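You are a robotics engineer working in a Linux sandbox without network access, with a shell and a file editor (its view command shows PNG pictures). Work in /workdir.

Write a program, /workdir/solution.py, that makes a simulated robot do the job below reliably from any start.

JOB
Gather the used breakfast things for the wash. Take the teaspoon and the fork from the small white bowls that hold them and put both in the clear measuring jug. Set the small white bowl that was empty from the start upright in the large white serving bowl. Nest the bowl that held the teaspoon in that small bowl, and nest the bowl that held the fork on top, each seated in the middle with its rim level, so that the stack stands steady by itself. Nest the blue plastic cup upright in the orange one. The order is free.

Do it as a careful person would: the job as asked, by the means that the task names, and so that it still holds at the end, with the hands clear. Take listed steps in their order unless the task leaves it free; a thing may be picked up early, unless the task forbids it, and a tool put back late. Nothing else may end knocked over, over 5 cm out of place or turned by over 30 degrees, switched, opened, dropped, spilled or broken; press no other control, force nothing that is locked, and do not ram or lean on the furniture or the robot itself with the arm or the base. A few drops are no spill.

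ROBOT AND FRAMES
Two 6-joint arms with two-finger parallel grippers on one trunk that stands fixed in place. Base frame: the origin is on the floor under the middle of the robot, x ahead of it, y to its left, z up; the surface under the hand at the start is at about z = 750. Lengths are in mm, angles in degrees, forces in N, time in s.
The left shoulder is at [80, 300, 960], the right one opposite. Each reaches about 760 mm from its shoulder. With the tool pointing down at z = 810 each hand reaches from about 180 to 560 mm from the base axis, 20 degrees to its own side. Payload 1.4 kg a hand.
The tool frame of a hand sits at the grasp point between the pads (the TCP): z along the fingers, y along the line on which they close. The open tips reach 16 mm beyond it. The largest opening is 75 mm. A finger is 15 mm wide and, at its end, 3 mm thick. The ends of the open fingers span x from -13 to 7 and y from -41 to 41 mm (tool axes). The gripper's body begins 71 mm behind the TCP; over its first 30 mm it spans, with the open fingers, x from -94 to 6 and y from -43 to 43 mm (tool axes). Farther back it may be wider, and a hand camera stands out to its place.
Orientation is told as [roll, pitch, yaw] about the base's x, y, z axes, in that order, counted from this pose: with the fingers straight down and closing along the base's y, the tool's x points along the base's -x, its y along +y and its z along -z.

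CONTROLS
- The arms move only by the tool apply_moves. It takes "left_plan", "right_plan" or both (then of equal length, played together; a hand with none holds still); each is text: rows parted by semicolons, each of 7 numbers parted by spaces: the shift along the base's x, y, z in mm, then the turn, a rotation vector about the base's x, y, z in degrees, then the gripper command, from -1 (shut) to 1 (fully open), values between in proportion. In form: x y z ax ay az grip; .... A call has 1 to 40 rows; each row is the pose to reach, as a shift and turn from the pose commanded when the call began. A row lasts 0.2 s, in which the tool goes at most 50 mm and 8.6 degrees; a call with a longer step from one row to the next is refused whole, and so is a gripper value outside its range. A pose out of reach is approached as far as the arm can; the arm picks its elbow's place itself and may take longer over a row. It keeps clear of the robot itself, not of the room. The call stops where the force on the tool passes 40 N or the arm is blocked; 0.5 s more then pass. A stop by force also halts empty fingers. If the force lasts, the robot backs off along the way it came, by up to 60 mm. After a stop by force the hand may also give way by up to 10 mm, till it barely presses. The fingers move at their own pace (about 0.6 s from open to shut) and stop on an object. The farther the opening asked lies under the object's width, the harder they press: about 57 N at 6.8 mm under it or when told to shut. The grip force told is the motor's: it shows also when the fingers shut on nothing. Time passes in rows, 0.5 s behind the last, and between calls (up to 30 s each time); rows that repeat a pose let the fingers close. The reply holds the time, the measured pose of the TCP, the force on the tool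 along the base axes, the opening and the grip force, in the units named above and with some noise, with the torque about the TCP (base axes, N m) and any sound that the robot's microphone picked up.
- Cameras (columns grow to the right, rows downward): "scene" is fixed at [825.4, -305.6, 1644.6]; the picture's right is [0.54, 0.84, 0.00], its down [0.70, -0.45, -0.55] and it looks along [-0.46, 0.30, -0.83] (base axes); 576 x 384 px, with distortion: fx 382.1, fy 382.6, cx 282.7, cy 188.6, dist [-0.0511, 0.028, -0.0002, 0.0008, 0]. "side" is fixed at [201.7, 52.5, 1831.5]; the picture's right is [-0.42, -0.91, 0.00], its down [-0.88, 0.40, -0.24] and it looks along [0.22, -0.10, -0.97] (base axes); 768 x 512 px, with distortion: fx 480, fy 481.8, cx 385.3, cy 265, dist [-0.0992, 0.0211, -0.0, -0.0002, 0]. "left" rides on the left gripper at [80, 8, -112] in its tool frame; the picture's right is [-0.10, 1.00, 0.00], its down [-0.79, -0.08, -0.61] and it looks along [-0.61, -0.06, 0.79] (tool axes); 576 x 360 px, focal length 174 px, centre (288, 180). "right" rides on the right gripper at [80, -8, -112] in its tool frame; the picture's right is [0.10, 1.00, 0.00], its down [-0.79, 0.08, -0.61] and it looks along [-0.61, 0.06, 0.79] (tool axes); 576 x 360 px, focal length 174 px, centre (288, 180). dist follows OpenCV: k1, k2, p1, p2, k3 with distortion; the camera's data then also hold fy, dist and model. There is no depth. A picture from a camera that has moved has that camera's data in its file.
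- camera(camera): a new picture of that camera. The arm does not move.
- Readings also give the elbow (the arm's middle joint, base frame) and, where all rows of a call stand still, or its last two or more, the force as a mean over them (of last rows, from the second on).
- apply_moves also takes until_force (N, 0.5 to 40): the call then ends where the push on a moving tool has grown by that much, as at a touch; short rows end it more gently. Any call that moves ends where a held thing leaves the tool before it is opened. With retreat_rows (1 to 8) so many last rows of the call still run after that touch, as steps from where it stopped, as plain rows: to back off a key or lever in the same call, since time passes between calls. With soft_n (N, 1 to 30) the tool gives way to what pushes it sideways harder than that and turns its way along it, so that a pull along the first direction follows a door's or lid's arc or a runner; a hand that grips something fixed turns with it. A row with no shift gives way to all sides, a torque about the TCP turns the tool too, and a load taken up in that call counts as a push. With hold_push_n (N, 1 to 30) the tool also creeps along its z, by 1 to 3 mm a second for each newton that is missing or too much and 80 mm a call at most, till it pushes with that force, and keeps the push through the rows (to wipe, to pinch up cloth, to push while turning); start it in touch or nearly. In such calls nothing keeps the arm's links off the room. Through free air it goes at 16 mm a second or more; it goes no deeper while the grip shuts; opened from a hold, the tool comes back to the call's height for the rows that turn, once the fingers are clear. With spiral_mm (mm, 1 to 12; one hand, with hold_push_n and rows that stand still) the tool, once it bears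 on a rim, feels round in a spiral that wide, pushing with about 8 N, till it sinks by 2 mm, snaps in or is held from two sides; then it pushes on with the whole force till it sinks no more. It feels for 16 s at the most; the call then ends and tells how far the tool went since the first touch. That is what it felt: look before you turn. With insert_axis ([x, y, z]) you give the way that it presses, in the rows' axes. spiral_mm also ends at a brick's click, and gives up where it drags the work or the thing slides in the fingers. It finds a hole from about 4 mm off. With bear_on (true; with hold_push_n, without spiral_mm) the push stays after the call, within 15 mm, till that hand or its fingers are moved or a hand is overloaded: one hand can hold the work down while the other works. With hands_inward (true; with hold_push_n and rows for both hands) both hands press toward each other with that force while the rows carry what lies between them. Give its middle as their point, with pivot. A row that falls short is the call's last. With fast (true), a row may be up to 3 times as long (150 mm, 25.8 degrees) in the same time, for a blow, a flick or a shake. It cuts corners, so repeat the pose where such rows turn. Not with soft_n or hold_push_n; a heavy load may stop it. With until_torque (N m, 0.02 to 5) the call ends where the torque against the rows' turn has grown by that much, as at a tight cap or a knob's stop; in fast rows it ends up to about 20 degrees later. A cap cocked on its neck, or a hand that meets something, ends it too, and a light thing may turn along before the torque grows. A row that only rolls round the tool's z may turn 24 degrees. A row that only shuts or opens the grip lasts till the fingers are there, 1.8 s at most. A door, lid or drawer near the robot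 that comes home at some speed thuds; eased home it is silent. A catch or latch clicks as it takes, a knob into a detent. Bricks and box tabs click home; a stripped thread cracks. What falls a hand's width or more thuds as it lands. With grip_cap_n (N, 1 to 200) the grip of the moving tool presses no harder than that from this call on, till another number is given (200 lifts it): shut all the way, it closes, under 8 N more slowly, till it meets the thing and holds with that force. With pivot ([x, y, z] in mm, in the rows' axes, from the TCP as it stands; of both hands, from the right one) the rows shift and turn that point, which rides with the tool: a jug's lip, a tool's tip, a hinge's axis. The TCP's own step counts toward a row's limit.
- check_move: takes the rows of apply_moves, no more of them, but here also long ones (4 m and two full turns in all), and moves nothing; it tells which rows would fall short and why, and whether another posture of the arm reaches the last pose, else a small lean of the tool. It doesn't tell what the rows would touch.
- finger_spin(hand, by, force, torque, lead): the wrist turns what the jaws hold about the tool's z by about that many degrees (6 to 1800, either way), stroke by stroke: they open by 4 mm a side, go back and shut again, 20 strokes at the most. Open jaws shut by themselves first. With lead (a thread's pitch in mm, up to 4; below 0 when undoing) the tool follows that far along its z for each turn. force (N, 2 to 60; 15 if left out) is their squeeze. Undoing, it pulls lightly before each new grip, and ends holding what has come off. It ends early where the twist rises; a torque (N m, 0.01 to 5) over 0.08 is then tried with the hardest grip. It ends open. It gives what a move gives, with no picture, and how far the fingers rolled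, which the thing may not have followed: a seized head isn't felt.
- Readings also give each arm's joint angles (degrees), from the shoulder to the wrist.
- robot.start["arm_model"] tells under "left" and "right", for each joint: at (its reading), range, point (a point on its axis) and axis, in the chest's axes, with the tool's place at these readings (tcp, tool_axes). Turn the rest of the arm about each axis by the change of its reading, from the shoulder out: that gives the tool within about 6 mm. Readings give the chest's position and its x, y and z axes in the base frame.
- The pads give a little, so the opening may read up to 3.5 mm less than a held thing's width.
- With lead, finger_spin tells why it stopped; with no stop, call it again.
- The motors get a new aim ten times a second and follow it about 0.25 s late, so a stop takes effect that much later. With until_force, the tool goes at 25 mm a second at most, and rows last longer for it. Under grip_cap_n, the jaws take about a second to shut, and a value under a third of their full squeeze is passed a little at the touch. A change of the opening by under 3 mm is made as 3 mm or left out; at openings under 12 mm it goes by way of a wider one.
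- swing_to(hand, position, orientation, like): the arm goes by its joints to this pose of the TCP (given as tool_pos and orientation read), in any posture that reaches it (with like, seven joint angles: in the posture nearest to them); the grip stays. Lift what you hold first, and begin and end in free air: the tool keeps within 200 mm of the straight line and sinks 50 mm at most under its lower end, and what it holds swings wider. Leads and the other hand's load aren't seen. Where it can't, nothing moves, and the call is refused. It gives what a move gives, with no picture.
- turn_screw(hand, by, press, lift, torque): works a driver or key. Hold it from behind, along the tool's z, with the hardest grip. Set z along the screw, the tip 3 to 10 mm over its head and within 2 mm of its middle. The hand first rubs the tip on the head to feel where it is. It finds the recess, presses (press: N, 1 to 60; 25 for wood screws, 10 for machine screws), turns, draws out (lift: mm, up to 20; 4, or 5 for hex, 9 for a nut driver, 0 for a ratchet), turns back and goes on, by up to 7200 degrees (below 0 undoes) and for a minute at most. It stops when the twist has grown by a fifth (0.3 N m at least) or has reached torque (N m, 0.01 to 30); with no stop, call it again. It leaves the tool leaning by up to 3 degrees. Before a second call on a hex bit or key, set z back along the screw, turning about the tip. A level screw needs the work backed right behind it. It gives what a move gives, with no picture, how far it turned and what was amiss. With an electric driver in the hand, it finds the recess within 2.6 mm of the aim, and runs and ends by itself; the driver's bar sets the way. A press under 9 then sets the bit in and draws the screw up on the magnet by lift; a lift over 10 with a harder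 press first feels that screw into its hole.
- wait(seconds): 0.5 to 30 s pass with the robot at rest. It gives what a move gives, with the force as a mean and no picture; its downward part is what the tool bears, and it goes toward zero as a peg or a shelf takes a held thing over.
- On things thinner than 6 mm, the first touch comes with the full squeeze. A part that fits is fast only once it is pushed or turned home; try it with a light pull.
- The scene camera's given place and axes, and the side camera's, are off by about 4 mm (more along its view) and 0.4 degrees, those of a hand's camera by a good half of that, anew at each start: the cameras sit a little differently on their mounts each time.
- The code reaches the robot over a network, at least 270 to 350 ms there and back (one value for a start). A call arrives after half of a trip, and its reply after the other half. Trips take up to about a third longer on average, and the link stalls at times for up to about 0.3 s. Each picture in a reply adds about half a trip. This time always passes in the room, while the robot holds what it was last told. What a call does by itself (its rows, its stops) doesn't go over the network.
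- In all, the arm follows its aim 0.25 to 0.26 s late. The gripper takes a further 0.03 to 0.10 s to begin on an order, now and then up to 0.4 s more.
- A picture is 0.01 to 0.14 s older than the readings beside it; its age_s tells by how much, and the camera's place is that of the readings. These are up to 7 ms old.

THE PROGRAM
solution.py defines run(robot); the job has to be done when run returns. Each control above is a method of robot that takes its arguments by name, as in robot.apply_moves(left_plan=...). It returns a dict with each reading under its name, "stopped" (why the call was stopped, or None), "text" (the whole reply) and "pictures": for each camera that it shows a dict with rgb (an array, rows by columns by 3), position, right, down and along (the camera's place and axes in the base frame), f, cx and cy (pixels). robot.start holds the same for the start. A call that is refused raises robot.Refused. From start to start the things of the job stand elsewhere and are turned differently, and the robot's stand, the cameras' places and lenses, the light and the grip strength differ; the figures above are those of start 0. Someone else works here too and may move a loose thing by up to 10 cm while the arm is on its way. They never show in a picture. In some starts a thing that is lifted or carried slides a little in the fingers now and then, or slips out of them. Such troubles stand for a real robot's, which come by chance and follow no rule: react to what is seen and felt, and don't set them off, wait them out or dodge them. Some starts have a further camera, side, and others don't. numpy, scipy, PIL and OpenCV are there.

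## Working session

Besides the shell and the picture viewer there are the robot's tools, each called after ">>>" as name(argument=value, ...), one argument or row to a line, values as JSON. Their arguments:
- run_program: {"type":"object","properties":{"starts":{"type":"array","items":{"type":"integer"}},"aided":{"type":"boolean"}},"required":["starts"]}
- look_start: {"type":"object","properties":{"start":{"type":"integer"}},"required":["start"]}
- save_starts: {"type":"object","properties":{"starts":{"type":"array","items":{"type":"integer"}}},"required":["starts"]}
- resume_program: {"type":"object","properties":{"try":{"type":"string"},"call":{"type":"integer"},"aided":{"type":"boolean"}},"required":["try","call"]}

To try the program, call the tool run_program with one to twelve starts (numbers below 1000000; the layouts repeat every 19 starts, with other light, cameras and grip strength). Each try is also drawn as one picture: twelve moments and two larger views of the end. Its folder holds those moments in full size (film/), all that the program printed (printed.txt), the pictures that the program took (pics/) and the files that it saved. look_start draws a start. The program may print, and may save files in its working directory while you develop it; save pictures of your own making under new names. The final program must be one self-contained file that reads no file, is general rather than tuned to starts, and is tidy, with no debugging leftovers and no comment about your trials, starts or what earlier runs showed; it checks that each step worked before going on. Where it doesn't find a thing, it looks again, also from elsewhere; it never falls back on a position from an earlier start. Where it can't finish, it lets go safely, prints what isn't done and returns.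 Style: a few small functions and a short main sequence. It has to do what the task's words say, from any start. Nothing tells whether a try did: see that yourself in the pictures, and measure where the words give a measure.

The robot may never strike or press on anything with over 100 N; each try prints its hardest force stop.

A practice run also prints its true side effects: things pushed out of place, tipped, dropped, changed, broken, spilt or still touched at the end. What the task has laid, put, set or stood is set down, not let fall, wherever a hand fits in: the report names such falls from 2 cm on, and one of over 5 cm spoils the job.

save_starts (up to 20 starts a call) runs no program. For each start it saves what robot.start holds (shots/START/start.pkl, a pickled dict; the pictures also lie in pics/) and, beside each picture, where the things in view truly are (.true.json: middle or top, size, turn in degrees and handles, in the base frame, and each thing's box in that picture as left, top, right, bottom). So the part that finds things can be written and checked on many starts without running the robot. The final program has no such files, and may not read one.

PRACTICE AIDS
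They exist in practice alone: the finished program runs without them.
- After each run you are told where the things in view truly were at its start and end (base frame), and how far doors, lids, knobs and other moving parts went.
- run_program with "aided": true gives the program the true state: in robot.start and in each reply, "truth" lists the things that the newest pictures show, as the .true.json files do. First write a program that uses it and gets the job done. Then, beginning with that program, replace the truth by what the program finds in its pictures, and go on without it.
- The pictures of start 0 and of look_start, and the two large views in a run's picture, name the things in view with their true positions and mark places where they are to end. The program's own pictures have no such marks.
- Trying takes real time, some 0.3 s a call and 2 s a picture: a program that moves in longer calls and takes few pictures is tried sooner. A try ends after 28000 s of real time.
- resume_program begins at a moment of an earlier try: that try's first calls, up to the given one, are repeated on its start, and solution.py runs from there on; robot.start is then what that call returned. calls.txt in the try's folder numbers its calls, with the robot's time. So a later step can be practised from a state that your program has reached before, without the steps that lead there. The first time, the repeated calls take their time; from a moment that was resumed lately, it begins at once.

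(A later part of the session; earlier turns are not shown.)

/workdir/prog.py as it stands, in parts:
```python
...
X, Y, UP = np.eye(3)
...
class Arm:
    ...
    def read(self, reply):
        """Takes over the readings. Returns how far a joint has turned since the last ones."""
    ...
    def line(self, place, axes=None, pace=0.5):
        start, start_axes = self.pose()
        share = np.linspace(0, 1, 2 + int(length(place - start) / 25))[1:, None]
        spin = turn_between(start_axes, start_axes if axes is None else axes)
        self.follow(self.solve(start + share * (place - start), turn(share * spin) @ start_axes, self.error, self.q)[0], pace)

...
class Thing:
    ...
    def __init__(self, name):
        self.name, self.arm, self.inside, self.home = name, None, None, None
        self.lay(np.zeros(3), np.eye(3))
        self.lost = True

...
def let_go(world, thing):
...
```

```bash
cd /workdir; sed -n 800,1200p prog.py
```

```text
def find_utensil(world, utensil, views, poses, near, spread, count=1800):
    """Searches round a place and heading for a utensil. Returns how well the best pose matches, and that pose."""
    masks = [world.unexplained(view, utensil) for view in views]

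    def score(trials, blur):
        pose = poses(world, utensil, trials)
        matched, seen = sum(utensil_likeness(view, utensil, mask, blur, *pose) for view, mask in zip(views, masks))
        strayed = length(trials[:, :3] - near) * (not utensil.lost)
        return matched / (seen + 0.15 * len(views)) - 0.0007 * length(trials[:, 3:]) ** 2 - 0.002 * strayed
    trials = np.r_[near, 0, 0] + RANDOM.uniform(-1, 1, (count, 5)) * np.r_[spread, 0, 0] * RANDOM.choice([0.2, 1, 1], (count, 1))
    best, share = search(score, trials, np.diag([4, 4, 3, 2, 2]), (3, 2.5, 2, 1.5, 1, 0.7, 0.7))
    return share, *(part[0] for part in poses(world, utensil, best[None]))


# Moving

def travel(world, arm, place, axes):
    """Goes to a pose by the way that keeps the hand and its load clear of the things."""
    start, start_axes = arm.pose()
    points = arm.skin(arm.opening)
    if arm.load:
        points = np.vstack([points, (arm.load.surface(12) - start) @ start_axes])
    share = np.linspace(0, 1, 25)[1:, None]
    seeds = arm.q + share * (arm.solve(place, axes, arm.error, arm.zero)[0] - arm.q)
    detours = box([0, -50, -100, -160], [0], [0, 40, 80, 130])
    paths = start + share * (place - start) + np.minimum(1, 4 * np.minimum(share, 1 - share)) * detours[:, None]
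    postures, miss = arm.solve(paths, arm.forward(seeds, arm.error)[1], arm.error, seeds)
    swept = placed(points, *arm.forward(postures[:, 1:-2], arm.error)[:2])
    gap = np.minimum(world.gaps(swept).min(0), swept[..., 2].min(-1) - TABLE - 70)
    wanted = 15 + 30 * np.minimum(1, 5 * np.minimum(share, 1 - share))[1:-2, 0]
    cost = np.maximum(wanted - gap, 0).max(1) + miss.max(1) + length(detours) / 25
    trace("travel", detours[cost.argmin()], gap[cost.argmin()].min(), miss[cost.argmin()].max())
    arm.aim = arm.q + arm.lag + arm.sag()
    arm.follow(postures[cost.argmin()])


def park(world, arm):
    """Takes the hand up and aside, from where its camera overlooks the table."""
    side = np.sign(arm.pivots[0, 1])
    place = np.array([280, 350 * side, 1060])
    if length(arm.pose()[0] - place) > 40:
        travel(world, arm, place, about(UP, -25 * side) @ about(Y, -28) @ TOOL_DOWN)


def withdraw(world):
    employ(world, None)
    return True


def employ(world, arm):
    for other in world.arms:
        if other is not arm:
            park(world, other)


def look_closely(world, point, swing=0):
    """A picture of that place from the nearer hand: as near and as steep as it gets while it stays above all things."""
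    arm = min((arm for arm in world.arms if not arm.load), key=lambda arm: length(point - arm.pivots[0]))
    tilt, distance = grid(np.arange(5, 61, 5), np.arange(220, 421, 20))
    axes = about(UP, np.degrees(np.arctan2(*(point - arm.pivots[0])[1::-1])) + swing) @ about(Y, -tilt) @ TOOL_DOWN
    places = np.r_[point[:2], TABLE + 60] + apply(axes, np.outer(distance, [0.21, 0, -0.98]) - HAND_CAMERA)
    lowest = placed(arm.skin(arm.opening), places, axes)[..., 2].min(1)
    best = (distance / 8 + tilt / 3 + np.maximum(ABOVE_ALL - lowest, 0) + 2 * np.maximum(8 - arm.slack(places, axes), 0)).argmin()
    trace("closely", tilt[best], distance[best])
    employ(world, arm)
    travel(world, arm, places[best], axes[best])
    return world.look(arm)[0]


def look_twice(world, point):
    return [look_closely(world, point, swing) for swing in (-20, 20)]


# Finding

def locate_vessel(world, vessel, views):
    """Finds a vessel on the table. A place counts if it still matches best after a close look at it."""
    vessel.lost = True
    for spot in LOOKOUTS:
        share, centre = find_vessel(world, vessel, views)
        trace("found", vessel.name, share, centre, vessel.centre)
        if share < LEAST_SHARE[vessel.colour]:
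            vessel.lost = True
        elif not vessel.lost and length(centre - vessel.centre) < 15:
            return
        else:
            for inner in world.vessels + world.cutlery:
                if vessel in inner.containers():
                    world.lay(inner, inner.centre + centre - vessel.centre, inner.axes, ANYHOW)
            world.lay(vessel, centre, np.eye(3), ON_TABLE)
        views = [*views, look_closely(world, spot if vessel.lost else centre)]
    vessel.lost = True


def locate_fallen(world, vessel, target):
    """Looks for a vessel that is not on the table in the one that it was carried to."""
    vessel.inside = target
    world.lay(vessel, target.centre + vessel.seat * UP, np.eye(3), 2.5 * ANYHOW)
    views = world.look(*world.stands, *world.arms)
    trace("fallen", traced(views, vessel), vessel.centre - target.centre)
    if traced(views, vessel) < 0.6 or (vessel.centre - target.centre)[2] < vessel.seat - 8:
        vessel.inside, vessel.lost = None, True


def find_lying(world, utensil, views, near, spread, count):
    """Like find_utensil, for a utensil at rest with either face up."""
    found = find_utensil(world, utensil, views, lying, near, spread, count)
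    utensil.turn_over()
    over = find_utensil(world, utensil, views, lying, near, spread, count)
    trace("faces", utensil.name, *found[:2], *over[:2])
    if over[0] > found[0] + 0.02:
        return over
    utensil.turn_over()
    return found


def locate_utensil(world, utensil):
    """Looks for a utensil in the jug if it was last over it, then round its last place, then farther off."""
    last, jug, share = utensil.midpoint(), world.jug, 0
    if length((last - jug.centre)[:2]) < 80:
        share, *in_jug = find_utensil(world, utensil, look_twice(world, jug.centre), leaning, [*jug.centre[:2], 0], [42, 42, 180], 6000)
        trace("in jug", utensil.name, share, in_jug[0])
    for spot in [last, *sorted(TILES, key=lambda tile: length((tile - last)[:2]))[:6]] * int(share < LEAST_SHARE["steel"]):
        for spread, count in (([110, 110, 180], 12000), ([20, 20, 180], 4000)):
            match, centre, axes = find_lying(world, utensil, look_twice(world, spot), [*spot[:2], 0], spread, count)
            spot = centre + axes @ utensil.middle
        if match > 0.33:
            utensil.lay(centre, axes)
            utensil.inside = next((v for v in world.bowls if length((spot - v.centre)[:2]) < v.radii[0]), None)
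            return
    if share > 0.2:
        utensil.lay(*in_jug)
        utensil.inside = jug


def track_utensil(world, utensil, views):
    """Follows a utensil that lies near where it is thought to be."""
    near = [*utensil.midpoint()[:2], np.degrees(np.arctan2(*utensil.axes[1::-1, 0]))]
    share, centre, axes = find_utensil(world, utensil, views, lying, near, [30, 30, 25])
    trace("track", utensil.name, share, centre, centre - utensil.centre, np.degrees(np.arcsin(axes[2, 0])))
    utensil.lost = share < LEAST_SHARE["steel"]
    if not utensil.lost:
        utensil.lay(centre, axes)


def track_swing(world, utensil, views):
    """Notes it when a held utensil has clearly swung between the pads. The holding hand's picture counts threefold."""
    views = views + 2 * [view for view in views if view.mount is utensil.arm]
    share, centre, axes = find_utensil(world, utensil, views, dangling, [0, 0, 0], [15, 15, 50])
    swing = np.degrees(length(axes[:, 0] - utensil.axes[:, 0]))
    trace("swing", utensil.name, share, swing)
    if share > LEAST_SHARE["steel"] and swing > 11:
        utensil.lay(centre, axes, utensil.arm)


def review(world):
    """Looks over the whole table and finds every vessel that stands on it."""
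    withdraw(world)
    if not world.standing():
        views = [world.picture(stand) for stand in world.stands]
        for vessel in [world.serving, *world.bowls]:
            world.lay(vessel, find_vessel(world, vessel, views)[1], np.eye(3), ON_TABLE)
    views = world.look(*world.stands, *world.arms)
    for vessel in world.vessels:
        if not vessel.arm and not vessel.inside and (vessel.lost or not world.shows(views, vessel)):
            locate_vessel(world, vessel, views)


def survey(world):
    """Finds all things, and orders the bowls: the empty one, the teaspoon's, the fork's."""
    review(world)
    found = {}
    for bowl in sorted(world.bowls, key=lambda bowl: -bowl.centre[1]):
        views = look_twice(world, bowl.centre)
        if bowl.lost or not all(world.shows([view], bowl) for view in views):
            raise Trouble("a small bowl is not where it was")
        for utensil in world.cutlery:
            found[utensil, bowl] = find_utensil(world, utensil, views, lying, [*bowl.centre[:2], 0], [15, 15, 180], 3000)
            trace("cutlery", utensil.name, *found[utensil, bowl][:2])
    world.bowls = max(permutations(world.bowls), key=lambda order: sum(found[pair][0] for pair in zip(world.cutlery, order[1:])))
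    for utensil, bowl in zip(world.cutlery, world.bowls[1:]):
        utensil.lay(*found[utensil, bowl][1:])
        utensil.inside, utensil.lost = bowl, found[utensil, bowl][0] < LEAST_SHARE["steel"]
    for bowl, name, seat in zip(world.bowls, ("empty bowl", "teaspoon's bowl", "fork's bowl"), (-24, 25, 25)):
        bowl.name, bowl.seat = name, seat
    return True


# Taking and putting

def tool_pose(hold, centre, axes):
    return centre + apply(axes, hold[0]), axes @ hold[1]


def way_out(axes):
    """The steepest way up between the pads."""
    return unit(UP - axes[..., 2, 1, None] * axes[..., 1])


def rate(world, arm, thing, places, axes, ways, opening):
    """How easily and how freely the hand gets to these poses along these ways."""
    slack = np.minimum(arm.slack(places, axes), arm.slack(places + ways, axes))
    score, near = np.minimum(slack, 16) + 2 * np.minimum(slack - 3, 0) - 300, slack > -12
    points = placed(arm.skin(opening), places[near], axes[near])
    points = np.concatenate([points + rise * unit(ways[near])[:, None] for rise in (0, 35)], 1)
    gaps = world.gaps(points, thing)
    crowding = (np.maximum(16 - gaps, 0) + 1.5 * np.maximum(4.5 - gaps, 0) ** 3).sum(0)
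    over_clutter = (points[..., 2] - TABLE - 80 * ramp(length(points[..., :2] - places[near][:, None, :2]), 50, 130)).min(1)
    score[near] += 300 - crowding - np.interp(over_clutter, [-80, -6, 30], [110, 12, 0])
    return score


def rate_seats(world, arm, thing, target, holds):
    offsets, seat_axes, ways, awkward = thing.seats(target, arm)
    places, axes = tool_pose(holds, target.centre + offsets, seat_axes)
    for other in world.cutlery:
        if other.inside is target and other is not thing and isinstance(thing, Utensil):
            swept = placed(thing.spine, target.centre + offsets + np.multiply.outer([0, 0.2, 0.4, 0.6], ways), seat_axes)
            awkward = awkward + 2 * np.maximum(12 - other.distance(swept).min((0, 2)), 0)
    return rate(world, arm, thing, places, axes, ways + 0 * places, thing.open_to_leave) - awkward


def choose_grip(world, thing, target):
    """The arm, the hold and the side that do best both for taking a thing and for leaving it in the target."""
    (sides, side_awkward), options, best = thing.sides(), [], (-200,)
    for *hold, awkward in zip(*thing.grips()):
        places, axes = tool_pose(hold, thing.centre, thing.axes @ sides)
        for arm in world.arms:
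            scores = rate(world, arm, thing, places, axes, 80 * way_out(axes), thing.open_to_take) - side_awkward
            options.append((scores.max() - awkward, arm, hold, sides[scores.argmax()]))
    for score, arm, hold, side in sorted(options, key=lambda option: -option[0]):
        if score > -120 and score + 20 > best[0]:
            best = max(best, (score + rate_seats(world, arm, thing, target, hold).max(), arm, hold, side), key=lambda option: option[0])
    if len(best) == 1:
        raise Trouble(f"the {thing.name} is out of reach")
    trace("grip", best[1].name, best[0], best[2][0], np.degrees(np.arcsin(best[2][1][0, 2])))
    return best[1:]


def take(world, thing, target):
    arm, hold, side = choose_grip(world, thing, target)
    employ(world, arm)
    planned, axes = tool_pose(hold, thing.centre, thing.axes @ side)
    arm.grip, views = thing.open_to_take, []
    travel(world, arm, planned + 80 * way_out(axes), axes)
    for gap in (45, 18, 0, 0, 0):
        views += world.look(arm)
        if isinstance(thing, Utensil) and views[-1].good:
            track_utensil(world, thing, [view for view in views if view.good] + views[-1:])
        place, axes = tool_pose(hold, thing.centre, thing.axes @ side)
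        vessel = thing if isinstance(thing, Vessel) else thing.inside
        if thing.lost or length(place - planned) > 25 or vessel and not world.shows(views[-1:], vessel):
            raise Trouble(f"the {thing.name} is not where it was")
        place[2] += max(0, world.ground(place + 16 * axes[:, 2]) - 3 - (place + 16 * axes[:, 2])[2]) * isinstance(thing, Utensil)
        if length(arm.pose()[0] - place) < 3.5:
            break
        arm.line(place + gap * way_out(axes), axes)
        trace("to", gap, arm.pose()[0] - place - gap * way_out(axes))
        if length(arm.pose()[0] - place - gap * way_out(axes)) > 14:
            raise Trouble(f"the hand does not get to the {thing.name}")
    trace("at", arm.pose()[0] - place)
    arm.jaws(0)
    place, axes = arm.pose()
    world.lay(thing, place - axes @ hold[1].T @ hold[0], axes @ hold[1].T, ANYHOW, arm)
    thing.inside, thing.home = None, (thing.centre, thing.axes)
    arm.line(place + 45 * UP)
    if isinstance(thing, Vessel):
        match = traced(world.look(arm, *world.stands), thing)
        trace("lifted", match, thing.hold()[0] - hold[0], np.degrees(length(thing.axes[:2, 2])))
        if match < 0.4 or (thing.hold()[0] - hold[0])[2] > 8 or length(thing.axes[:2, 2]) > np.radians(13):
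            put_back(world, thing)
            raise Trouble(f"the {thing.name} slid in the fingers")
    arm.line(arm.pose()[0] + 40 * UP)


def put(world, thing, target):
    arm = thing.arm
    offsets, seat_axes, ways, _ = thing.seats(target, arm)
    scores = rate_seats(world, arm, thing, target, thing.hold()) - 2 * length(turn_between(thing.axes, seat_axes))
    best = scores.argmax()
    trace("seat", best, scores[best])
    if scores[best] < -250:
        raise Trouble(f"the {target.name} is out of reach")

    def goal(gap):
        return tool_pose(thing.hold(), target.centre + offsets[best] + gap * ways[best] / ways[best, 2], seat_axes[best])
    employ(world, arm)
    travel(world, arm, *goal(ways[best, 2]))
    views = world.look(*world.stands, *world.arms)
    if not world.shows(views, [target, *target.containers()][-1]):
        raise Trouble(f"the {target.name} is not where it was")
    if isinstance(thing, Utensil):
        track_swing(world, thing, views)
    thing.inside = target
    for gap in thing.stages(ways[best, 2]):
        for _ in range(3):
            arm.line(*goal(gap), pace=0.35)
            match = traced(world.look(arm, *world.stands), thing)
            miss = arm.pose()[0] - goal(gap)[0]
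            trace("off", gap, miss, np.degrees(thing.axes[:2, 2]), match)
            if length(miss[:2]) < thing.leeway and miss[2] < 14 and match > 0.4 or gap < 5:
                break
        if miss[2] > 14 or match < 0.4:
            break
    if gap + miss[2] > thing.highest_release:
        raise Trouble(f"the {thing.name} does not go down into the {target.name}")
    let_go(world, thing)
    if isinstance(thing, Vessel):
        world.look(arm, *world.stands)
        trace("end", thing.centre - target.centre, np.degrees(thing.axes[:2, 2]))


def put_back(world, thing):
    """Sets a thing down where it was taken."""
    if thing.arm:
        place, axes = tool_pose(thing.hold(), *thing.home)
        if length(thing.arm.pose()[0] - place) > 60:
            travel(world, thing.arm, place + 80 * UP, axes)
        for gap in (15, 0):
            thing.arm.line(place + gap * UP, axes, pace=0.35)
        let_go(world, thing)
    return True


def let_go(world, thing):
    arm = thing.arm
    arm.unload()
    world.lay(thing, thing.centre, thing.axes, ANYHOW)
    thing.lost = isinstance(thing, Utensil)
    arm.jaws(thing.open_to_leave)
    place, axes = arm.pose()
    arm.line(place + 35 * way_out(axes))
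    arm.line(arm.pose()[0] + 55 * UP)


def back_off(world):
    """Lifts the hands, and what they hold, clear of all things."""
    for arm in world.arms:
        with suppress(Trouble, world.robot.Refused):
            arm.grip = arm.grip if arm.load else max(arm.grip, 20)
            place, axes = arm.pose()
            lowest = arm.load.surface()[:, 2].min() if arm.load else place[2] - 20
            if arm.load:
                arm.load.inside = None
            if lowest < TABLE + 160:
                arm.line(place + 35 * (UP if arm.load else way_out(axes)))
                arm.line(arm.pose()[0] + (TABLE + 160 - lowest - 20) * UP)


def bring(world, thing, target):
    """Tells whether a thing is seen to be well in place in the target, and takes it there if it is not."""
    review(world)
    if thing.lost and isinstance(thing, Utensil):
        locate_utensil(world, thing)
    elif thing.lost and not target.lost:
        locate_fallen(world, thing, target)
    for part in (thing, target):
        if part.lost:
            raise Trouble(f"the {part.name} is not to be seen")
    trace("state", thing.name, thing.centre - target.centre, np.degrees(thing.axes[:2, 2]))
    if thing.inside is target and thing.seated(target):
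        return True
    if not thing.arm:
        take(world, thing, target)
    put(world, thing, target)


def persist(world, step, *things):
    """Repeats a step till it reports success. After a trouble the hands back off first."""
    for _ in range(6):
        try:
            if step(world, *things):
                return True
        except (Trouble, world.robot.Refused) as trouble:
            trace("TROUBLE", trouble)
            back_off(world)
    return False


def run(robot):
    world = World(robot)
    if not persist(world, survey):
        print("Nothing is done: the small bowls were not found.")
        return
    (teaspoon, fork), (empty, second, third) = world.cutlery, world.bowls
    todo = {fork: world.jug, teaspoon: world.jug, empty: world.serving, second: empty, third: second, world.blue: world.orange}
    for thing, target in 2 * list(todo.items()):
        if thing in todo and target not in todo and thing not in (fork.inside, teaspoon.inside):
            trace("STEP", thing.name)
            if persist(world, bring, thing, target):
                del todo[thing]
            persist(world, put_back, thing)
    persist(world, withdraw)
    for thing, target in todo.items():
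        print(f"Not done: the {thing.name} into the {target.name}.")
```

```bash
cd /workdir; cp prog.py prog_v7.py; cat mock.py | head -80; cat lg.sh lc.sh; (time OMP_NUM_THREADS=1 timeout 560 python3 mock.py 3) 2>&1 | tail -15
```

```text
# crude offline stand-in for the robot: kinematics, painted vessels, no physics. Only to exercise code paths.
import numpy as np,cv2,pickle,importlib.util,json,sys,os
from scipy.spatial.transform import Rotation as Ro
spec=importlib.util.spec_from_file_location('Q','/workdir/prog_v2.py'); Q=importlib.util.module_from_spec(spec); spec.loader.exec_module(Q)
class Refused(Exception): pass
class Mock:
    Refused=Refused
    def __init__(s,start,events=None):
        s.start=pickle.load(open(f'/workdir/shots/{start}/start.pkl','rb')); s.events=events or (lambda m,kind,arm:None); s.calls=0
        s.arms={n:Q.Arm(s,n) for n in('left','right')}; s.pose={n:list(a.forward(a.q)[:2]) for n,a in s.arms.items()}
        s.cmd=dict(s.pose); s.open={n:75. for n in s.arms}; s.held={n:None for n in s.arms}; s.mount={}
        for n in s.arms:
            v=Q.View(n,s.start['pictures'][n]); p,ax=s.pose[n]; s.mount[n]=(ax.T@(v.place-p),ax.T@v.axes)
        import glob
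        T={}
        for f in glob.glob(f'/workdir/shots/{start}/pics/*.true.json'):
            d=json.load(open(f)); 
            for t in (d if isinstance(d,list) else d.get('things',[])):
                if 'centre' in t: T[(t['name'],tuple(t['centre']))]=t
        s.things=[]; tops=[k[1] for k in T if k[0]=='plastic beaker']; cups=[k[1] for k in T if k[0]=='plastic cup']
        for (n,c),t in T.items():
            c=np.array(c,float); th=None
            if n=='cereal bowl' and c[2]>770: th=Q.Vessel('bowl','white',Q.BOWL)
            if n=='serving bowl': th=Q.Vessel('serving','white',Q.SERVING_BOWL)
            if n=='measuring jug': th=Q.Vessel('jug','clear',Q.JUG)
            if n=='plastic cup': th=Q.Vessel('cup','blue' if c[1]==min(x[1] for x in cups) else 'orange',Q.CUP)
            if th: th.centre=np.r_[c[:2],750+th.height]; s.things.append(th)
            if n in('teaspoon','fork'):
                th=Q.Utensil(n,Q.FORK if n=='fork' else Q.TEASPOON); th.axes=Q.about(Q.UP,-90.); th.centre=np.r_[c[0],c[1]+45,823 if n=='fork' else 809]; s.things.append(th)
        for n in s.start['pictures']: s.start['pictures'][n]=s.camera(n)['pictures'][n]
    def reply(s,stopped=None):
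        r=dict(stopped=stopped,text='',pictures={},time=s.calls)
        for n,a in s.arms.items():
            p,ax=s.pose[n]; a.q=a.solve(p,ax,np.zeros(9),a.q)[0]
            r[n+'_tool_pos']=list(p); r[n+'_orientation']=list(Ro.from_matrix(ax@Q.TOOL_DOWN).as_euler('xyz',degrees=True))
            r[n+'_joint angles']=list(np.insert(np.degrees(a.q),2,0)); r[n+'_opening']=s.open[n]; r[n+'_ft_force']=[0,0,0]
        return r
    def rest(s,th):
        if isinstance(th,Q.Vessel):
            under=[v for v in s.things if v is not th and isinstance(v,Q.Vessel) and Q.length((v.centre-th.centre)[:2])<(60 if v.name=='serving' else 15)]
            top=max(under,key=lambda v:v.centre[2]+40*(v.name!='serving'),default=None)
            th.centre=np.r_[th.centre[:2],750+th.height if top is None else top.centre[2]+(-24 if top.name=='serving' else 44 if th.name=='cup' else 25)]; th.axes=np.eye(3)
        elif not any(v.name=='jug' and Q.length((v.centre-th.centre)[:2])<60 for v in s.things):
            th.axes=Q.about(Q.UP,np.degrees(np.arctan2(th.axes[1,0],th.axes[0,0]))); th.centre=np.r_[th.centre[:2],756]
    def wait(s,seconds): return s.reply()
    def apply_moves(s,**k):
        s.calls+=1; n=[x for x in k if x.endswith('_plan')][0][:-5]; rows=np.array([r.split() for r in k[n+'_plan'].split(';')],float)
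        d=np.diff(np.vstack([0*rows[0],rows]),axis=0)
        if len(rows)>40 or Q.length(d[:,:3]).max()>50 or Q.length(d[:,3:6]).max()>8.6 or abs(rows[:,6]).max()>1: raise Refused('bad rows')
        a=s.arms[n]; p0,ax0=s.cmd[n]; play=np.radians([0.25, 0.8, 0.45, 0.33, 0.38, 0.32])
        for r in rows:
            s.cmd[n]=[p0+r[:3],Q.turn(np.radians(r[3:6]))@ax0]; qc=a.solve(*s.cmd[n],np.zeros(9),a.q)[0]; a.q=np.clip(a.q,qc-play,qc+play)
        p,ax=s.pose[n]=list(a.forward(a.q)[:2]); want=(rows[-1,6]+1)*37.5; th=s.held[n]
        if th: th.axes=ax@th.hold[1].T; th.centre=p-th.axes@th.hold[0]
        if want<1 and s.open[n]>10:
            near=lambda t:Q.length((t.surface()[:72] if isinstance(t,Q.Vessel) else t.surface())-p-8*ax[:,2]).min()
            th=min(s.things,key=near); s.open[n]=0
            if near(th)<22: s.held[n]=th; th.hold=(th.axes.T@(p-th.centre),th.axes.T@ax); s.open[n]=4. if isinstance(th,Q.Vessel) else 8.
        elif want>=1:
            if th: s.held[n]=None; s.rest(th)
            s.open[n]=want
        return s.reply(s.events(s,'move',n))
    def camera(s,camera):
        s.calls+=1; pic=dict(s.start['pictures'][camera])
        if camera in s.arms:
            p,ax=s.pose[camera]; pic['position']=p+ax@s.mount[camera][0]; pic['right'],pic['down'],pic['along']=(ax@s.mount[camera][1]).T
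        v=Q.View(camera,pic); im=np.zeros(v.rgb.shape,np.uint8); im[:]=(130,75,45)
        def fill(pts,col,im=im):
            if ((pts-v.place)@v.axes[:,2]).min()>5: cv2.fillConvexPoly(im,cv2.convexHull(np.int32(np.clip(v.project(pts),-3000,3000)*16)),col,cv2.LINE_AA,4)
        COL=dict(white=((190,190,185),(235,235,230)),blue=((25,45,90),(10,20,50)),orange=((220,90,20),(150,55,10)),clear=((145,100,75),(150,110,85)))
        ves=[t for t in s.things if isinstance(t,Q.Vessel)]
        def key(t):
            base=min((o for o in ves if Q.length((o.centre-t.centre)[:2])<30),key=lambda o:o.centre[2]-o.height); return (-round(Q.length(base.centre-v.place)),t.centre[2]-t.height)
        done=[]
        for t in sorted(ves,key=key):
            lay=im.copy(); fill(t.surface(),COL[t.colour][0],lay); fill(t.surface()[:72],COL[t.colour][1],lay); m=np.ones(im.shape[:2],np.uint8)
            for o in done:
                if Q.length((o.centre-t.centre)[:2])<30 and t.centre[2]-t.height<o.centre[2]:
                    a=np.zeros_like(m); b=np.zeros_like(m); fill(o.surface(),1,a); fill(o.surface()[:72],1,b); m[(a>0)&(b==0)]=0
            im[m>0]=lay[m>0]; done.append(t)
# lg.sh RUN from to [width]
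f=runs/$1/dbg.txt; [ -f $f ] || f=/tmp/mock_start$1/dbg.txt
awk -v a=$2 -v b=$3 '($1+0>=a && $1+0<=b) || $1!~/^[0-9]/' $f | grep -v "${5:-settle\| shows \|travel}" | sed 's/  */ /g; s/\[ /[/g; s/ \]/]/g' | cut -c1-${4:-150}
# lc.sh RUN from to [maxchars] [extra exclude]: compact log
./lg.sh $1 $2 $3 170 "settle\| shows \|travel\|closely\|state\|STEP\|look sc\|moving${5:+\|$5}" | sed 's/ d \[[^]]*\]//; s/ s[ci] [0-9.]*//g; s/look \([a-z]\)[a-z]* \[[^]]*\]/\1/; s/ teaspoon / /; s/track fork/track/; s/\(off [0-9.-]* \[[^]]*\]\) \[.*/\1/; s/\([0-9][0-9][0-9]\)\.[0-9]*/\1/g; s/  */ /g; s/TROUBLE the/!!/' | grep -v "^[0-9]* [lr] o [0-9.]* [0-9.]*$" | tr '\n' ';' | cut -c1-${4:-1800}; echo
Not done: the fork's bowl into the teaspoon's bowl.
calls 554 BAD 2 stops 0 | 416  fork's bowl slid in the fingers 450  fork's bowl is out of reach 456  fork's bowl is out of reach 460  fork's bowl is out of reach 464  fork's bowl is out of reach 534  fork's bowl is out of reach 538  fork's bowl is out of reach 542  fork's bowl is out o
teaspoon [554. -37. 888.]; jug [560. -45. 895.]; fork [562. -44. 906.]; bowl [601. 251. 825.]; serving [600. 250. 849.]; bowl [598. 245. 900.]; bowl [605. 249. 875.]; cup [ 661. -255.  894.]; cup [ 661. -255.  850.]; 

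real	4m20.358s
user	4m21.804s
sys	0m1.555s
```

```bash
cd /workdir; sed -n 80,140p mock.py; ./lg.sh 3 385 470 170 "settle" | head -90
```

```text
            im[m>0]=lay[m>0]; done.append(t)
        for t in s.things:
            if isinstance(t,Q.Utensil):
                for i in range(29): fill(Q.placed(np.vstack([t.spine[i:i+2]+np.outer(sd*t.widths[i:i+2],Q.Y) for sd in(-1,1)]),t.centre,t.axes),(70,75,70))
        for n,a in s.arms.items():
            for part in a.parts(s.open[n])[:4]: fill(Q.placed(part,*s.pose[n]),(25,25,25))
        pic['rgb']=im
        return dict(pictures={camera:pic},text='',stopped=None)
if __name__=='__main__':
    st=int(sys.argv[1]); d=f'/tmp/mock_start{st}'; os.makedirs(d,exist_ok=True); os.chdir(d); sys.path.insert(0,'/workdir')
    ev=None
    if len(sys.argv)>2:
        import mockev; ev=getattr(mockev,sys.argv[2])
    m=Mock(st,ev); import wrap; wrap.run(m)
    for t in m.things: print(t.name,np.round(t.centre),end='; ')
    print()
387 look sc 0.90 si 0.89 le 0.76 ri 0.86
387 shows serving bowl 0.90 3.5 1.00
387 shows blue cup 0.90 4.0 1.00
387 shows orange cup 0.73 3.4 1.00
387 shows jug 0.70 3.7 1.00
387 state fork's bowl [-3.6 0.2 23.] [-6.6 -1.6]
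387 grip left -7.1 [75.9 0.8 -1.9] -16.7
387 travel [0. 0. 0.] 68.0 0.00
390 look le [559.5 338.5 939.3] d [-4.1 -0.1 -3.5] o 36.0 0.62
390 shows fork's bowl 0.33 0.94 1.00
392 to 45 [-0. -0. 0.]
393 look le [567.3 328.8 909.4] d [0.2 0.2 0.1] o 36.0 0.62
393 shows fork's bowl 0.35 0.89 1.00
395 to 18 [-0. -0. -0.]
396 look le [569.9 320.6 883.7] d [0.2 0.1 0.1] o 36.0 0.57
396 shows fork's bowl 0.31 0.79 1.00
398 to 0 [-0. -0. -0.]
399 look le [571.8 315.2 866.2] d [0.2 0.2 -0.1] o 36.0 0.57
399 shows fork's bowl 0.29 0.77 1.00
399 at [0.4 0.4 0.]
405 look le BAD [571.4 315.4 911.2] d [-0.4 0.2 -0.1] o 4.0 0.43 h0.47 sc 0.94 h0.50 si 0.89 h0.67
405 lifted 0.54 [-2. -1.7 0.9] 13.5
416 TROUBLE the fork's bowl slid in the fingers
416 travel [0. 0. 0.] 76.1 0.00
422 look sc 0.88 si 0.88 le 0.72 ri 0.82
422 shows serving bowl 0.89 3.5 1.00
422 shows fork's bowl 0.17 3.8 1.00
422 found fork's bowl 0.09 [750. 528. 817.] [602.3 245.3 873.]
422 closely 5 260
422 travel [0. 0. 0.] 96.9 0.00
425 look ri [458.2 -300.8 953.2] d [-4.7 -0.8 -1.3] o 19.9 0.77
425 found fork's bowl 0.12 [758. 524. 817.] [602.3 245.3 873.]
425 closely 15 260
425 travel [0. 0. 0.] 95.8 0.00
427 travel [0. 0. 0.] 63.3 0.00
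430 look le [436. 10. 951.9] d [-4.1 2.4 -2.7] o 19.9 0.79
430 found fork's bowl 0.12 [754. 524. 817.] [602.3 245.4 872.9]
430 closely 5 260
430 travel [0. 0. 0.] 52.1 0.00
433 look le [464.5 298.9 955.9] d [1.6 -1.2 1.4] o 19.9 0.72
433 found fork's bowl 0.10 [754. 524. 817.] [602.3 245.4 872.9]
433 closely 30 280
433 travel [0. 0. 0.] 96.7 0.00
435 travel [0. 0. 0.] 103.8 0.00
438 look ri [584.6 -299.3 961.7] d [-2.5 0.8 0.4] o 19.9 0.90
438 found fork's bowl 0.09 [754. 524. 817.] [602.3 245.4 872.9]
438 closely 40 280
438 travel [0. 0. 0.] 104.2 0.00
440 travel [0. 0. 0.] 47.9 0.00
443 look le [569.1 41. 947.7] d [-2.4 1. -0.5] o 19.9 0.71
443 found fork's bowl 0.09 [754. 524. 817.] [602.3 245.4 872.9]
443 closely 30 280
443 travel [0. 0. 0.] 39.7 0.00
446 look le BAD [587.2 300. 961.2] d [0. 0. 0.] o 19.9 0.41
446 shows blue cup 0.90 4.0 1.00
446 shows orange cup 0.73 3.4 1.00
446 shows jug 0.69 3.7 1.00
450 look sc 0.88 si 0.84 le 0.70 ri 0.82
450 fallen 0.60 [0.2 -2.8 55.1]
450 state fork's bowl [0.2 -2.8 55.1] [0.7 -0.1]
450 TROUBLE the fork's bowl is out of reach
450 travel [0. 0. 0.] 54.5 0.00
456 look sc 0.88 si 0.86 le 0.74 ri 0.82
456 shows serving bowl 0.89 3.3 1.00
456 shows blue cup 0.90 4.0 1.00
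456 shows orange cup 0.73 3.4 1.00
456 shows jug 0.70 3.7 1.00
456 state fork's bowl [0.5 -3.3 55.9] [0.4 -0.2]
456 TROUBLE the fork's bowl is out of reach
460 look sc 0.88 si 0.86 le 0.74 ri 0.81
460 shows serving bowl 0.89 3.3 1.00
460 shows blue cup 0.90 4.0 1.00
460 shows orange cup 0.73 3.4 1.00
460 shows jug 0.70 3.7 1.00
460 state fork's bowl [0.7 -3.6 56.3] [0.3 -0.2]
460 TROUBLE the fork's bowl is out of reach
464 look sc 0.87 si 0.86 le 0.75 ri 0.82
464 shows serving bowl 0.89 3.3 1.00
464 shows blue cup 0.90 4.0 1.00
464 shows orange cup 0.73 3.4 1.00
464 shows jug 0.70 3.7 1.00
464 state fork's bowl [0.8 -4. 56.6] [0.2 -0.2]
464 TROUBLE the fork's bowl is out of reach
464 STEP blue cup
468 look sc 0.87 si 0.86 le 0.75 ri 0.83
468 shows serving bowl 0.89 3.3 1.00
468 shows blue cup 0.90 4.0 1.00
468 shows orange cup 0.73 3.4 1.00
468 shows jug 0.70 3.7 1.00
468 state blue cup [-120.4 -38.6 -0.1] [-0.2 -0.2]
```

```bash
cd /workdir; python3 - <<'E'
s=open('prog.py').read()
s=s.replace("""        self.name, self.arm, self.inside, self.home = name, None, None, None
""","""        self.name, self.arm, self.inside, self.home, self.taken_from = name, None, None, None, None
""")
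s=s.replace("""    thing.inside, thing.home = None, (thing.centre, thing.axes)
""","""    thing.inside, thing.taken_from, thing.home = None, thing.inside, (thing.centre, thing.axes)
""")
s=s.replace("""            thing.arm.line(place + gap * UP, axes, pace=0.35)
        let_go(world, thing)
""","""            thing.arm.line(place + gap * UP, axes, pace=0.35)
        thing.inside = thing.taken_from
        let_go(world, thing)
""")
open('prog.py','w').write(s)
E
diff prog.py prog_v7.py
```

```text
274c274
<         self.name, self.arm, self.inside, self.home, self.taken_from = name, None, None, None, None
---
>         self.name, self.arm, self.inside, self.home = name, None, None, None
1066c1066
<     thing.inside, thing.taken_from, thing.home = None, thing.inside, (thing.centre, thing.axes)
---
>     thing.inside, thing.home = None, (thing.centre, thing.axes)
1122d1121
<         thing.inside = thing.taken_from
```

>>> run_program(
  starts=[36,40,41,44,46,49],
  aided=true,
)

```text
start 36: the program ran to its end; ended at 662 s after 465 calls; force stops 0; side effects: none; picture: runs/026_start36/film.png
truly, at the start (base frame, mm): teaspoon middle [430.0, -21.0, 814.0], turned -90.0 degrees; measuring jug middle [644.0, -113.0, 822.0], turned -10.0 degrees; fork middle [450.0, -230.0, 828.0], turned -90.0 degrees; cereal bowl middle [430.0, 190.0, 784.0], turned -90.0 degrees; serving bowl middle [650.0, 200.0, 800.0], turned -90.0 degrees; cereal bowl middle [430.0, -20.0, 784.0], turned -90.0 degrees; cereal bowl top [430.0, 190.0, 758.0], turned -90.0 degrees; cereal bowl middle [450.0, -230.0, 784.0], turned -90.0 degrees; bowl top [430.0, -20.0, 758.0], turned -90.0 degrees; plastic cup middle [620.0, -382.0, 800.0], turned 42.0 degrees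; plastic beaker top [713.0, -256.0, 754.0], turned 170.0 degrees; plastic cup middle [713.0, -256.0, 800.0], turned 170.0 degrees; tumbler middle [660.0, -525.0, 796.0], turned -90.0 degrees; tumbler middle [672.0, -618.0, 796.0], turned -90.0 degrees
truly, at the end (base frame, mm): teaspoon middle [626.0, -119.0, 806.0], turned 136.0 degrees; measuring jug middle [644.0, -113.0, 822.0], turned -10.0 degrees; fork middle [643.0, -112.0, 836.0], turned -162.0 degrees; cereal bowl middle [652.0, 199.0, 792.0], turned -91.0 degrees; serving bowl middle [650.0, 200.0, 800.0], turned -90.0 degrees; cereal bowl middle [656.0, 198.0, 817.0], turned -71.0 degrees; cereal bowl top [652.0, 199.0, 766.0], turned -91.0 degrees; cereal bowl middle [659.0, 198.0, 841.0], turned -49.0 degrees; bowl top [656.0, 198.0, 791.0], turned -71.0 degrees; plastic cup middle [719.0, -256.0, 846.0], turned 2.0 degrees; plastic beaker top [719.0, -256.0, 754.0], turned 171.0 degrees
calls 465 BAD 0 stops 0 |

start 40: the program ran to its end; ended at 636 s after 417 calls; force stops 0; side effects: none; picture: runs/026_start40/film.png
truly, at the start (base frame, mm): teaspoon middle [380.0, 29.0, 814.0], turned -90.0 degrees; measuring jug middle [578.0, -59.0, 822.0], turned 95.0 degrees; fork middle [400.0, -180.0, 828.0], turned -90.0 degrees; cereal bowl middle [380.0, 240.0, 784.0], turned -90.0 degrees; serving bowl middle [600.0, 250.0, 800.0], turned -90.0 degrees; cereal bowl middle [380.0, 30.0, 784.0], turned -90.0 degrees; cereal bowl top [380.0, 240.0, 758.0], turned -90.0 degrees; cereal bowl middle [400.0, -180.0, 784.0], turned -90.0 degrees; bowl top [380.0, 30.0, 758.0], turned -90.0 degrees; plastic cup middle [591.0, -304.0, 800.0], turned 90.0 degrees; plastic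 beaker top [645.0, -205.0, 754.0], turned -168.0 degrees; plastic cup middle [645.0, -205.0, 800.0], turned -168.0 degrees; tumbler middle [610.0, -475.0, 796.0], turned -90.0 degrees; tumbler middle [622.0, -568.0, 796.0], turned -90.0 degrees; microfibre cloth middle [715.0, 64.0, 768.0], its own corners [[606.0, 96.0, 755.0], [715.0, 60.0, 753.0], [763.0, 23.0, 753.0], [717.0, 60.0, 791.0]], 31% lying open
truly, at the end (base frame, mm): teaspoon middle [604.0, -89.0, 820.0], turned 178.0 degrees; measuring jug middle [578.0, -59.0, 822.0], turned 95.0 degrees; fork middle [587.0, -63.0, 836.0], turned -153.0 degrees; cereal bowl middle [603.0, 252.0, 792.0], turned -39.0 degrees; serving bowl middle [600.0, 250.0, 800.0], turned -90.0 degrees; cereal bowl middle [604.0, 250.0, 817.0], turned -20.0 degrees; cereal bowl top [603.0, 252.0, 766.0], turned -39.0 degrees; cereal bowl middle [603.0, 247.0, 841.0], turned -71.0 degrees; bowl top [604.0, 250.0, 791.0], turned -20.0 degrees; plastic cup middle [647.0, -205.0, 845.0], turned 102.0 degrees; plastic beaker top [647.0, -205.0, 754.0], turned -164.0 degrees
calls 417 BAD 0 stops 0 |

start 41: the program ran to its end; ended at 837 s after 494 calls; force stops 0; side effects: none; picture: runs/026_start41/film.png
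truly, at the start (base frame, mm): teaspoon middle [380.0, 29.0, 814.0], turned -90.0 degrees; measuring jug middle [560.0, -45.0, 822.0], turned -90.0 degrees; fork middle [400.0, -180.0, 828.0], turned -90.0 degrees; cereal bowl middle [380.0, 240.0, 784.0], turned -90.0 degrees; serving bowl middle [600.0, 250.0, 800.0], turned -90.0 degrees; cereal bowl middle [380.0, 30.0, 784.0], turned -90.0 degrees; cereal bowl top [380.0, 240.0, 758.0], turned -90.0 degrees; cereal bowl middle [400.0, -180.0, 784.0], turned -90.0 degrees; bowl top [380.0, 30.0, 758.0], turned -90.0 degrees; plastic cup middle [538.0, -295.0, 800.0], turned 132.0 degrees; plastic beaker top [661.0, -255.0, 754.0], turned 92.0 degrees; plastic cup middle [661.0, -255.0, 800.0], turned 92.0 degrees; tumbler middle [610.0, -475.0, 796.0], turned -90.0 degrees; tumbler middle [622.0, -568.0, 796.0], turned -90.0 degrees; microfibre cloth middle [715.0, 64.0, 768.0], its own corners [[606.0, 96.0, 755.0], [715.0, 60.0, 753.0], [763.0, 23.0, 753.0], [717.0, 60.0, 791.0]], 31% lying open
truly, at the end (base frame, mm): teaspoon middle [558.0, -39.0, 805.0], turned 147.0 degrees; measuring jug middle [560.0, -45.0, 822.0], turned -90.0 degrees; fork middle [569.0, -20.0, 836.0], turned -149.0 degrees; cereal bowl middle [601.0, 251.0, 792.0], turned -21.0 degrees; serving bowl middle [600.0, 250.0, 800.0], turned -90.0 degrees; cereal bowl middle [602.0, 251.0, 817.0], turned -21.0 degrees; cereal bowl top [601.0, 251.0, 766.0], turned -21.0 degrees; cereal bowl middle [604.0, 252.0, 841.0], turned -52.0 degrees; bowl top [602.0, 251.0, 791.0], turned -21.0 degrees; plastic cup middle [660.0, -255.0, 845.0], turned 67.0 degrees; plastic beaker top [661.0, -254.0, 754.0], turned 95.0 degrees
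Not done: the teaspoon into the jug.
calls 494 BAD 0 stops 0 | 226  teaspoon is out of reach 231  teaspoon is out of reach 234  teaspoon is out of reach 237  teaspoon is out of reach 240  teaspoon is out of reach 479  teaspoon is out of reach 482  teaspoon is out of reach 485  teaspoon is out of reach 488  teaspoon is out

start 44: the program ran to its end; ended at 645 s after 408 calls; force stops 0; side effects: none; picture: runs/026_start44/film.png
truly, at the start (base frame, mm): teaspoon middle [380.0, -71.0, 814.0], turned -90.0 degrees; measuring jug middle [560.0, -145.0, 822.0], turned -90.0 degrees; fork middle [400.0, -280.0, 828.0], turned -90.0 degrees; cereal bowl middle [380.0, 140.0, 784.0], turned -90.0 degrees; serving bowl middle [600.0, 150.0, 800.0], turned -90.0 degrees; cereal bowl middle [380.0, -70.0, 784.0], turned -90.0 degrees; cereal bowl top [380.0, 140.0, 758.0], turned -90.0 degrees; cereal bowl middle [400.0, -280.0, 784.0], turned -90.0 degrees; bowl top [380.0, -70.0, 758.0], turned -90.0 degrees; plastic cup middle [637.0, -448.0, 800.0], turned 8.0 degrees; plastic beaker top [670.0, -280.0, 754.0], turned -90.0 degrees; plastic cup middle [670.0, -280.0, 800.0], turned -90.0 degrees; tumbler middle [610.0, -575.0, 796.0], turned -90.0 degrees; hanging loop middle [754.0, -104.0, 753.0]; microfibre cloth middle [715.0, -36.0, 768.0], its own corners [[606.0, -4.0, 755.0], [715.0, -40.0, 753.0], [763.0, -77.0, 753.0], [717.0, -40.0, 791.0]], 31% lying open; tumbler middle [622.0, -668.0, 796.0], turned -90.0 degrees
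truly, at the end (base frame, mm): teaspoon middle [565.0, -127.0, 805.0], turned 148.0 degrees; measuring jug middle [560.0, -145.0, 822.0], turned -90.0 degrees; fork middle [579.0, -116.0, 841.0], turned -161.0 degrees; cereal bowl middle [603.0, 150.0, 792.0], turned -90.0 degrees; serving bowl middle [600.0, 150.0, 800.0], turned -90.0 degrees; cereal bowl middle [605.0, 147.0, 817.0], turned -30.0 degrees; cereal bowl top [603.0, 150.0, 766.0], turned -90.0 degrees; cereal bowl middle [608.0, 147.0, 841.0], turned -38.0 degrees; bowl top [605.0, 147.0, 791.0], turned -30.0 degrees; plastic cup middle [670.0, -280.0, 844.0], turned 58.0 degrees; plastic beaker top [670.0, -280.0, 754.0], turned -91.0 degrees
calls 408 BAD 1 stops 0 |

start 46: the program ran to its end; ended at 658 s after 443 calls; force stops 0; side effects: none; picture: runs/026_start46/film.png
truly, at the start (base frame, mm): teaspoon middle [330.0, -71.0, 814.0], turned -90.0 degrees; measuring jug middle [504.0, -192.0, 822.0], turned -89.0 degrees; fork middle [350.0, -280.0, 828.0], turned -90.0 degrees; cereal bowl middle [330.0, 140.0, 784.0], turned -90.0 degrees; serving bowl middle [550.0, 150.0, 800.0], turned -90.0 degrees; cereal bowl middle [330.0, -70.0, 784.0], turned -90.0 degrees; cereal bowl top [330.0, 140.0, 758.0], turned -90.0 degrees; cereal bowl middle [350.0, -280.0, 784.0], turned -90.0 degrees; bowl top [330.0, -70.0, 758.0], turned -90.0 degrees; plastic cup middle [485.0, -414.0, 800.0], turned -116.0 degrees; plastic beaker top [607.0, -338.0, 754.0], turned -98.0 degrees; plastic cup middle [607.0, -338.0, 800.0], turned -98.0 degrees; tumbler middle [560.0, -575.0, 796.0], turned -90.0 degrees; hanging loop middle [704.0, -104.0, 753.0]; microfibre cloth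 middle [665.0, -36.0, 768.0], its own corners [[556.0, -4.0, 755.0], [665.0, -40.0, 753.0], [713.0, -77.0, 753.0], [667.0, -40.0, 791.0]], 31% lying open; tumbler middle [572.0, -668.0, 796.0], turned -90.0 degrees
truly, at the end (base frame, mm): teaspoon middle [506.0, -183.0, 806.0], turned 165.0 degrees; measuring jug middle [504.0, -192.0, 822.0], turned -89.0 degrees; fork middle [529.0, -165.0, 843.0], turned -162.0 degrees; cereal bowl middle [551.0, 151.0, 792.0], turned -85.0 degrees; serving bowl middle [550.0, 150.0, 800.0], turned -90.0 degrees; cereal bowl middle [552.0, 148.0, 817.0], turned -29.0 degrees; cereal bowl top [551.0, 151.0, 766.0], turned -85.0 degrees; cereal bowl middle [556.0, 148.0, 841.0], turned -90.0 degrees; bowl top [552.0, 148.0, 791.0], turned -29.0 degrees; plastic cup middle [607.0, -337.0, 844.0], turned -155.0 degrees; plastic beaker top [607.0, -337.0, 754.0], turned -99.0 degrees; plastic cup middle [607.0, -337.0, 800.0], turned -99.0 degrees
calls 443 BAD 0 stops 0 | 205  empty bowl slid in the fingers

start 49: the program ran to its end; ended at 627 s after 407 calls; force stops 0; side effects: none; picture: runs/026_start49/film.png
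truly, at the start (base frame, mm): teaspoon middle [430.0, -21.0, 814.0], turned -90.0 degrees; measuring jug middle [610.0, -95.0, 822.0], turned -90.0 degrees; fork middle [450.0, -230.0, 828.0], turned -90.0 degrees; cereal bowl middle [430.0, 190.0, 784.0], turned -90.0 degrees; serving bowl middle [650.0, 200.0, 800.0], turned -90.0 degrees; cereal bowl middle [430.0, -20.0, 784.0], turned -90.0 degrees; cereal bowl top [430.0, 190.0, 758.0], turned -90.0 degrees; cereal bowl middle [450.0, -230.0, 784.0], turned -90.0 degrees; bowl top [430.0, -20.0, 758.0], turned -90.0 degrees; plastic cup middle [570.0, -454.0, 800.0], turned 86.0 degrees; plastic beaker top [641.0, -236.0, 754.0], turned -89.0 degrees; plastic cup middle [641.0, -236.0, 800.0], turned -89.0 degrees; tumbler middle [660.0, -525.0, 796.0], turned -90.0 degrees; tumbler middle [672.0, -618.0, 796.0], turned -90.0 degrees
truly, at the end (base frame, mm): teaspoon middle [607.0, -66.0, 811.0], turned -157.0 degrees; measuring jug middle [610.0, -95.0, 822.0], turned -90.0 degrees; fork middle [620.0, -74.0, 835.0], turned -162.0 degrees; cereal bowl middle [652.0, 200.0, 792.0], turned -92.0 degrees; serving bowl middle [650.0, 200.0, 800.0], turned -90.0 degrees; cereal bowl middle [655.0, 201.0, 817.0], turned -8.0 degrees; cereal bowl top [652.0, 200.0, 766.0], turned -92.0 degrees; cereal bowl middle [658.0, 201.0, 841.0], turned -58.0 degrees; bowl top [655.0, 201.0, 791.0], turned -8.0 degrees; plastic cup middle [641.0, -236.0, 845.0], turned 178.0 degrees; plastic beaker top [641.0, -236.0, 754.0], turned -87.0 degrees
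calls 407 BAD 0 stops 0 |
```

```bash
cd /workdir; ./lc.sh 026_start41 90 245 3500; echo; ./lc.sh 026_start46 180 260 2500; for s in 36 40 41 44 46 49; do grep " T " runs/026_start$s/dbg.txt | grep -o "cerea\[[0-9]*,[0-9-]*,\(792\|817\|841\|791\|816\|842\|840\|793\|818\)\] y[0-9-]* t[0-9.]*" | tail -40 | awk '{split($1,a,","); z=a[3]+0; k=(z<800?1:z<830?2:3); last[k]=$0} END{print last[1],"|",last[2],"|",last[3]}'; done
```

```text
96 T fork[568,-20,836] y-149 t62 z745;104 in jug fork 0.30 [591 -6.1 869];109 grip left -30.9 [-1.4 0. 4.8] 16.0;112 track 0.58 [381 74.4 807] [-0.4 -1.2 -0.8] 2.5;114 to 45 [-2. 1.3 1.6];115 track 0.57 [380 74.8 807] [-0.1 0.4 0.2] 2.1;117 to 18 [0.6 0.9 -0.6];118 track 0.57 [380 74.2 806] [-0.1 -0.6 -1.6] 1.30;120 to 0 [-0.1 1. 5.];121 T teasp[380,29,814] y-90 t1 z807;121 track 0.56 [380 74.6 806] [-0.1 0.4 0.2] 0.00;123 to 0 [2.3 -0.4 3.6];124 T teasp[379,29,814] y-91 t1 z807 cerea[379,30,784] y-91 t0 z750;124 track 0.55 [380 75.2 806] [0.1 0.6 0.3] 0.89;126 to 0 [4.6 -1.6 1.8];126 at [4.6 -1.6 1.8];131 seat 221 -23.7;134 T teasp[557,-31,991] y143 t78 z920 cerea[380,31,784] y-89 t0 z750;136 swing 0.34 7.9;139 T teasp[555,-31,976] y143 t79 z905;140 T teasp[555,-31,977] y143 t79 z905;140 off 135 [-2.3 2.1 -4.8];143 T teasp[559,-32,941] y143 t80 z870;144 off 90.6 [-0.2 -3.2 6.2];147 T teasp[558,-28,889] y144 t79 z817;148 T teasp[558,-28,888] y144 t79 z817;148 off 45.3 [0.9 -0.1 -1.5];151 T teasp[558,-27,863] y152 t96 z792;152 off 19.6 [1.3 -1.8 -1.2];155 T teasp[554,-27,846] y153 t97 z775 fork[569,-20,836] y-149 t62 z745;156 off 0.00 [-1.5 -0.5 1.7];166 T teasp[558,-39,805] y147 t131 z748;174 in jug 0.24 [568 -69.4 861];180 faces 0.32 [650 -29.5 894] 0.34 [642 -36.7 903];186 faces 0.30 [586 45.9 895] 0.24 [580 37. 902];192 faces 0.25 [384 -56.6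 749] 0.30 [483 38.9 901];200 faces 0.21 [520 33.3 894] 0.20 [559 17.8 805];206 faces 0.35 [652 13.5 880] 0.35 [653 92.3 773];214 faces 0.25 [578 42.2 900] 0.30 [593 47.2 890];220 faces 0.48 [819 -210 751] 0.53 [800 -120 756];226 faces 0.45 [825 -235 758] 0.45 [834 -242 752];226 !! is out of reach;231 !! is out of reach;234 !! is out of reach;237 !! is out of reach;240 !! is out of reach;243 grip left 13.3 [75.9 0.8 -1.9] -16.7;


182 to 45 [0.1 -1.5 0.5];185 to 18 [-1.5 1.2 -1.2];188 to 0 [0.9 -0.7 1.1];189 at [0.8 -0.3 1.];193 T cerea[340,144,792] y-88 t15 z731;194 l o 2.7 0.78 h0.93 h0.82;194 lifted 0.90 [8.5 -3.6 16.4] 15.1;205 !! empty bowl slid in the fingers;212 T cerea[327,137,784] y-92 t0 z750;214 grip left 13.2 [75.9 0.8 -1.9] -16.7;219 to 45 [-0.3 -0.4 1.];222 to 18 [0.7 0.8 -0.1];225 to 0 [0.2 -1.3 -0.4];226 at [-0.2 -1.3 -0.4];230 T cerea[318,150,824] y-85 t0 z789;231 l o 9.9 0.82 h0.97 h0.89;231 lifted 0.94 [0.8 8.4 -1.3] 0.34;233 seat 15 8.0;236 T cerea[553,153,896] y-86 t1 z861;241 T cerea[549,150,893] y-86 t1 z857;242 l o 9.9 0.92 h0.85 h0.64;242 off 103 [-1. -0.2 -1.6];245 T cerea[550,150,867] y-86 t1 z831;246 l o 9.9 0.89 h0.81 h0.84;246 off 76.0 [-0. -0.1 -0.9];249 T cerea[549,151,804] y-86 t1 z769;250 l o 9.9 0.77 h0.91 h0.96;250 off 12 [-0.3 1.5 0.1];253 T cerea[552,151,792] y-86 t0 z758;254 l o 9.9 0.76 h0.98 h0.97;254 off -2 [1.6 0.6 1.5];

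cerea[652,199,792] y-91 t0 | cerea[656,198,817] y-71 t0 | cerea[659,198,841] y-49 t0
cerea[604,252,792] y-39 t0 | cerea[604,250,817] y-20 t0 | cerea[603,247,841] y-71 t0
cerea[601,251,792] y-21 t0 | cerea[602,251,817] y-21 t0 | cerea[604,252,841] y-52 t0
cerea[603,150,792] y-90 t0 | cerea[605,147,817] y-30 t0 | cerea[608,147,841] y-38 t0
cerea[551,151,792] y-85 t0 | cerea[552,148,817] y-29 t0 | cerea[556,148,841] y-90 t0
cerea[652,200,792] y-92 t0 | cerea[655,201,817] y-8 t0 | cerea[658,201,841] y-58 t0
```

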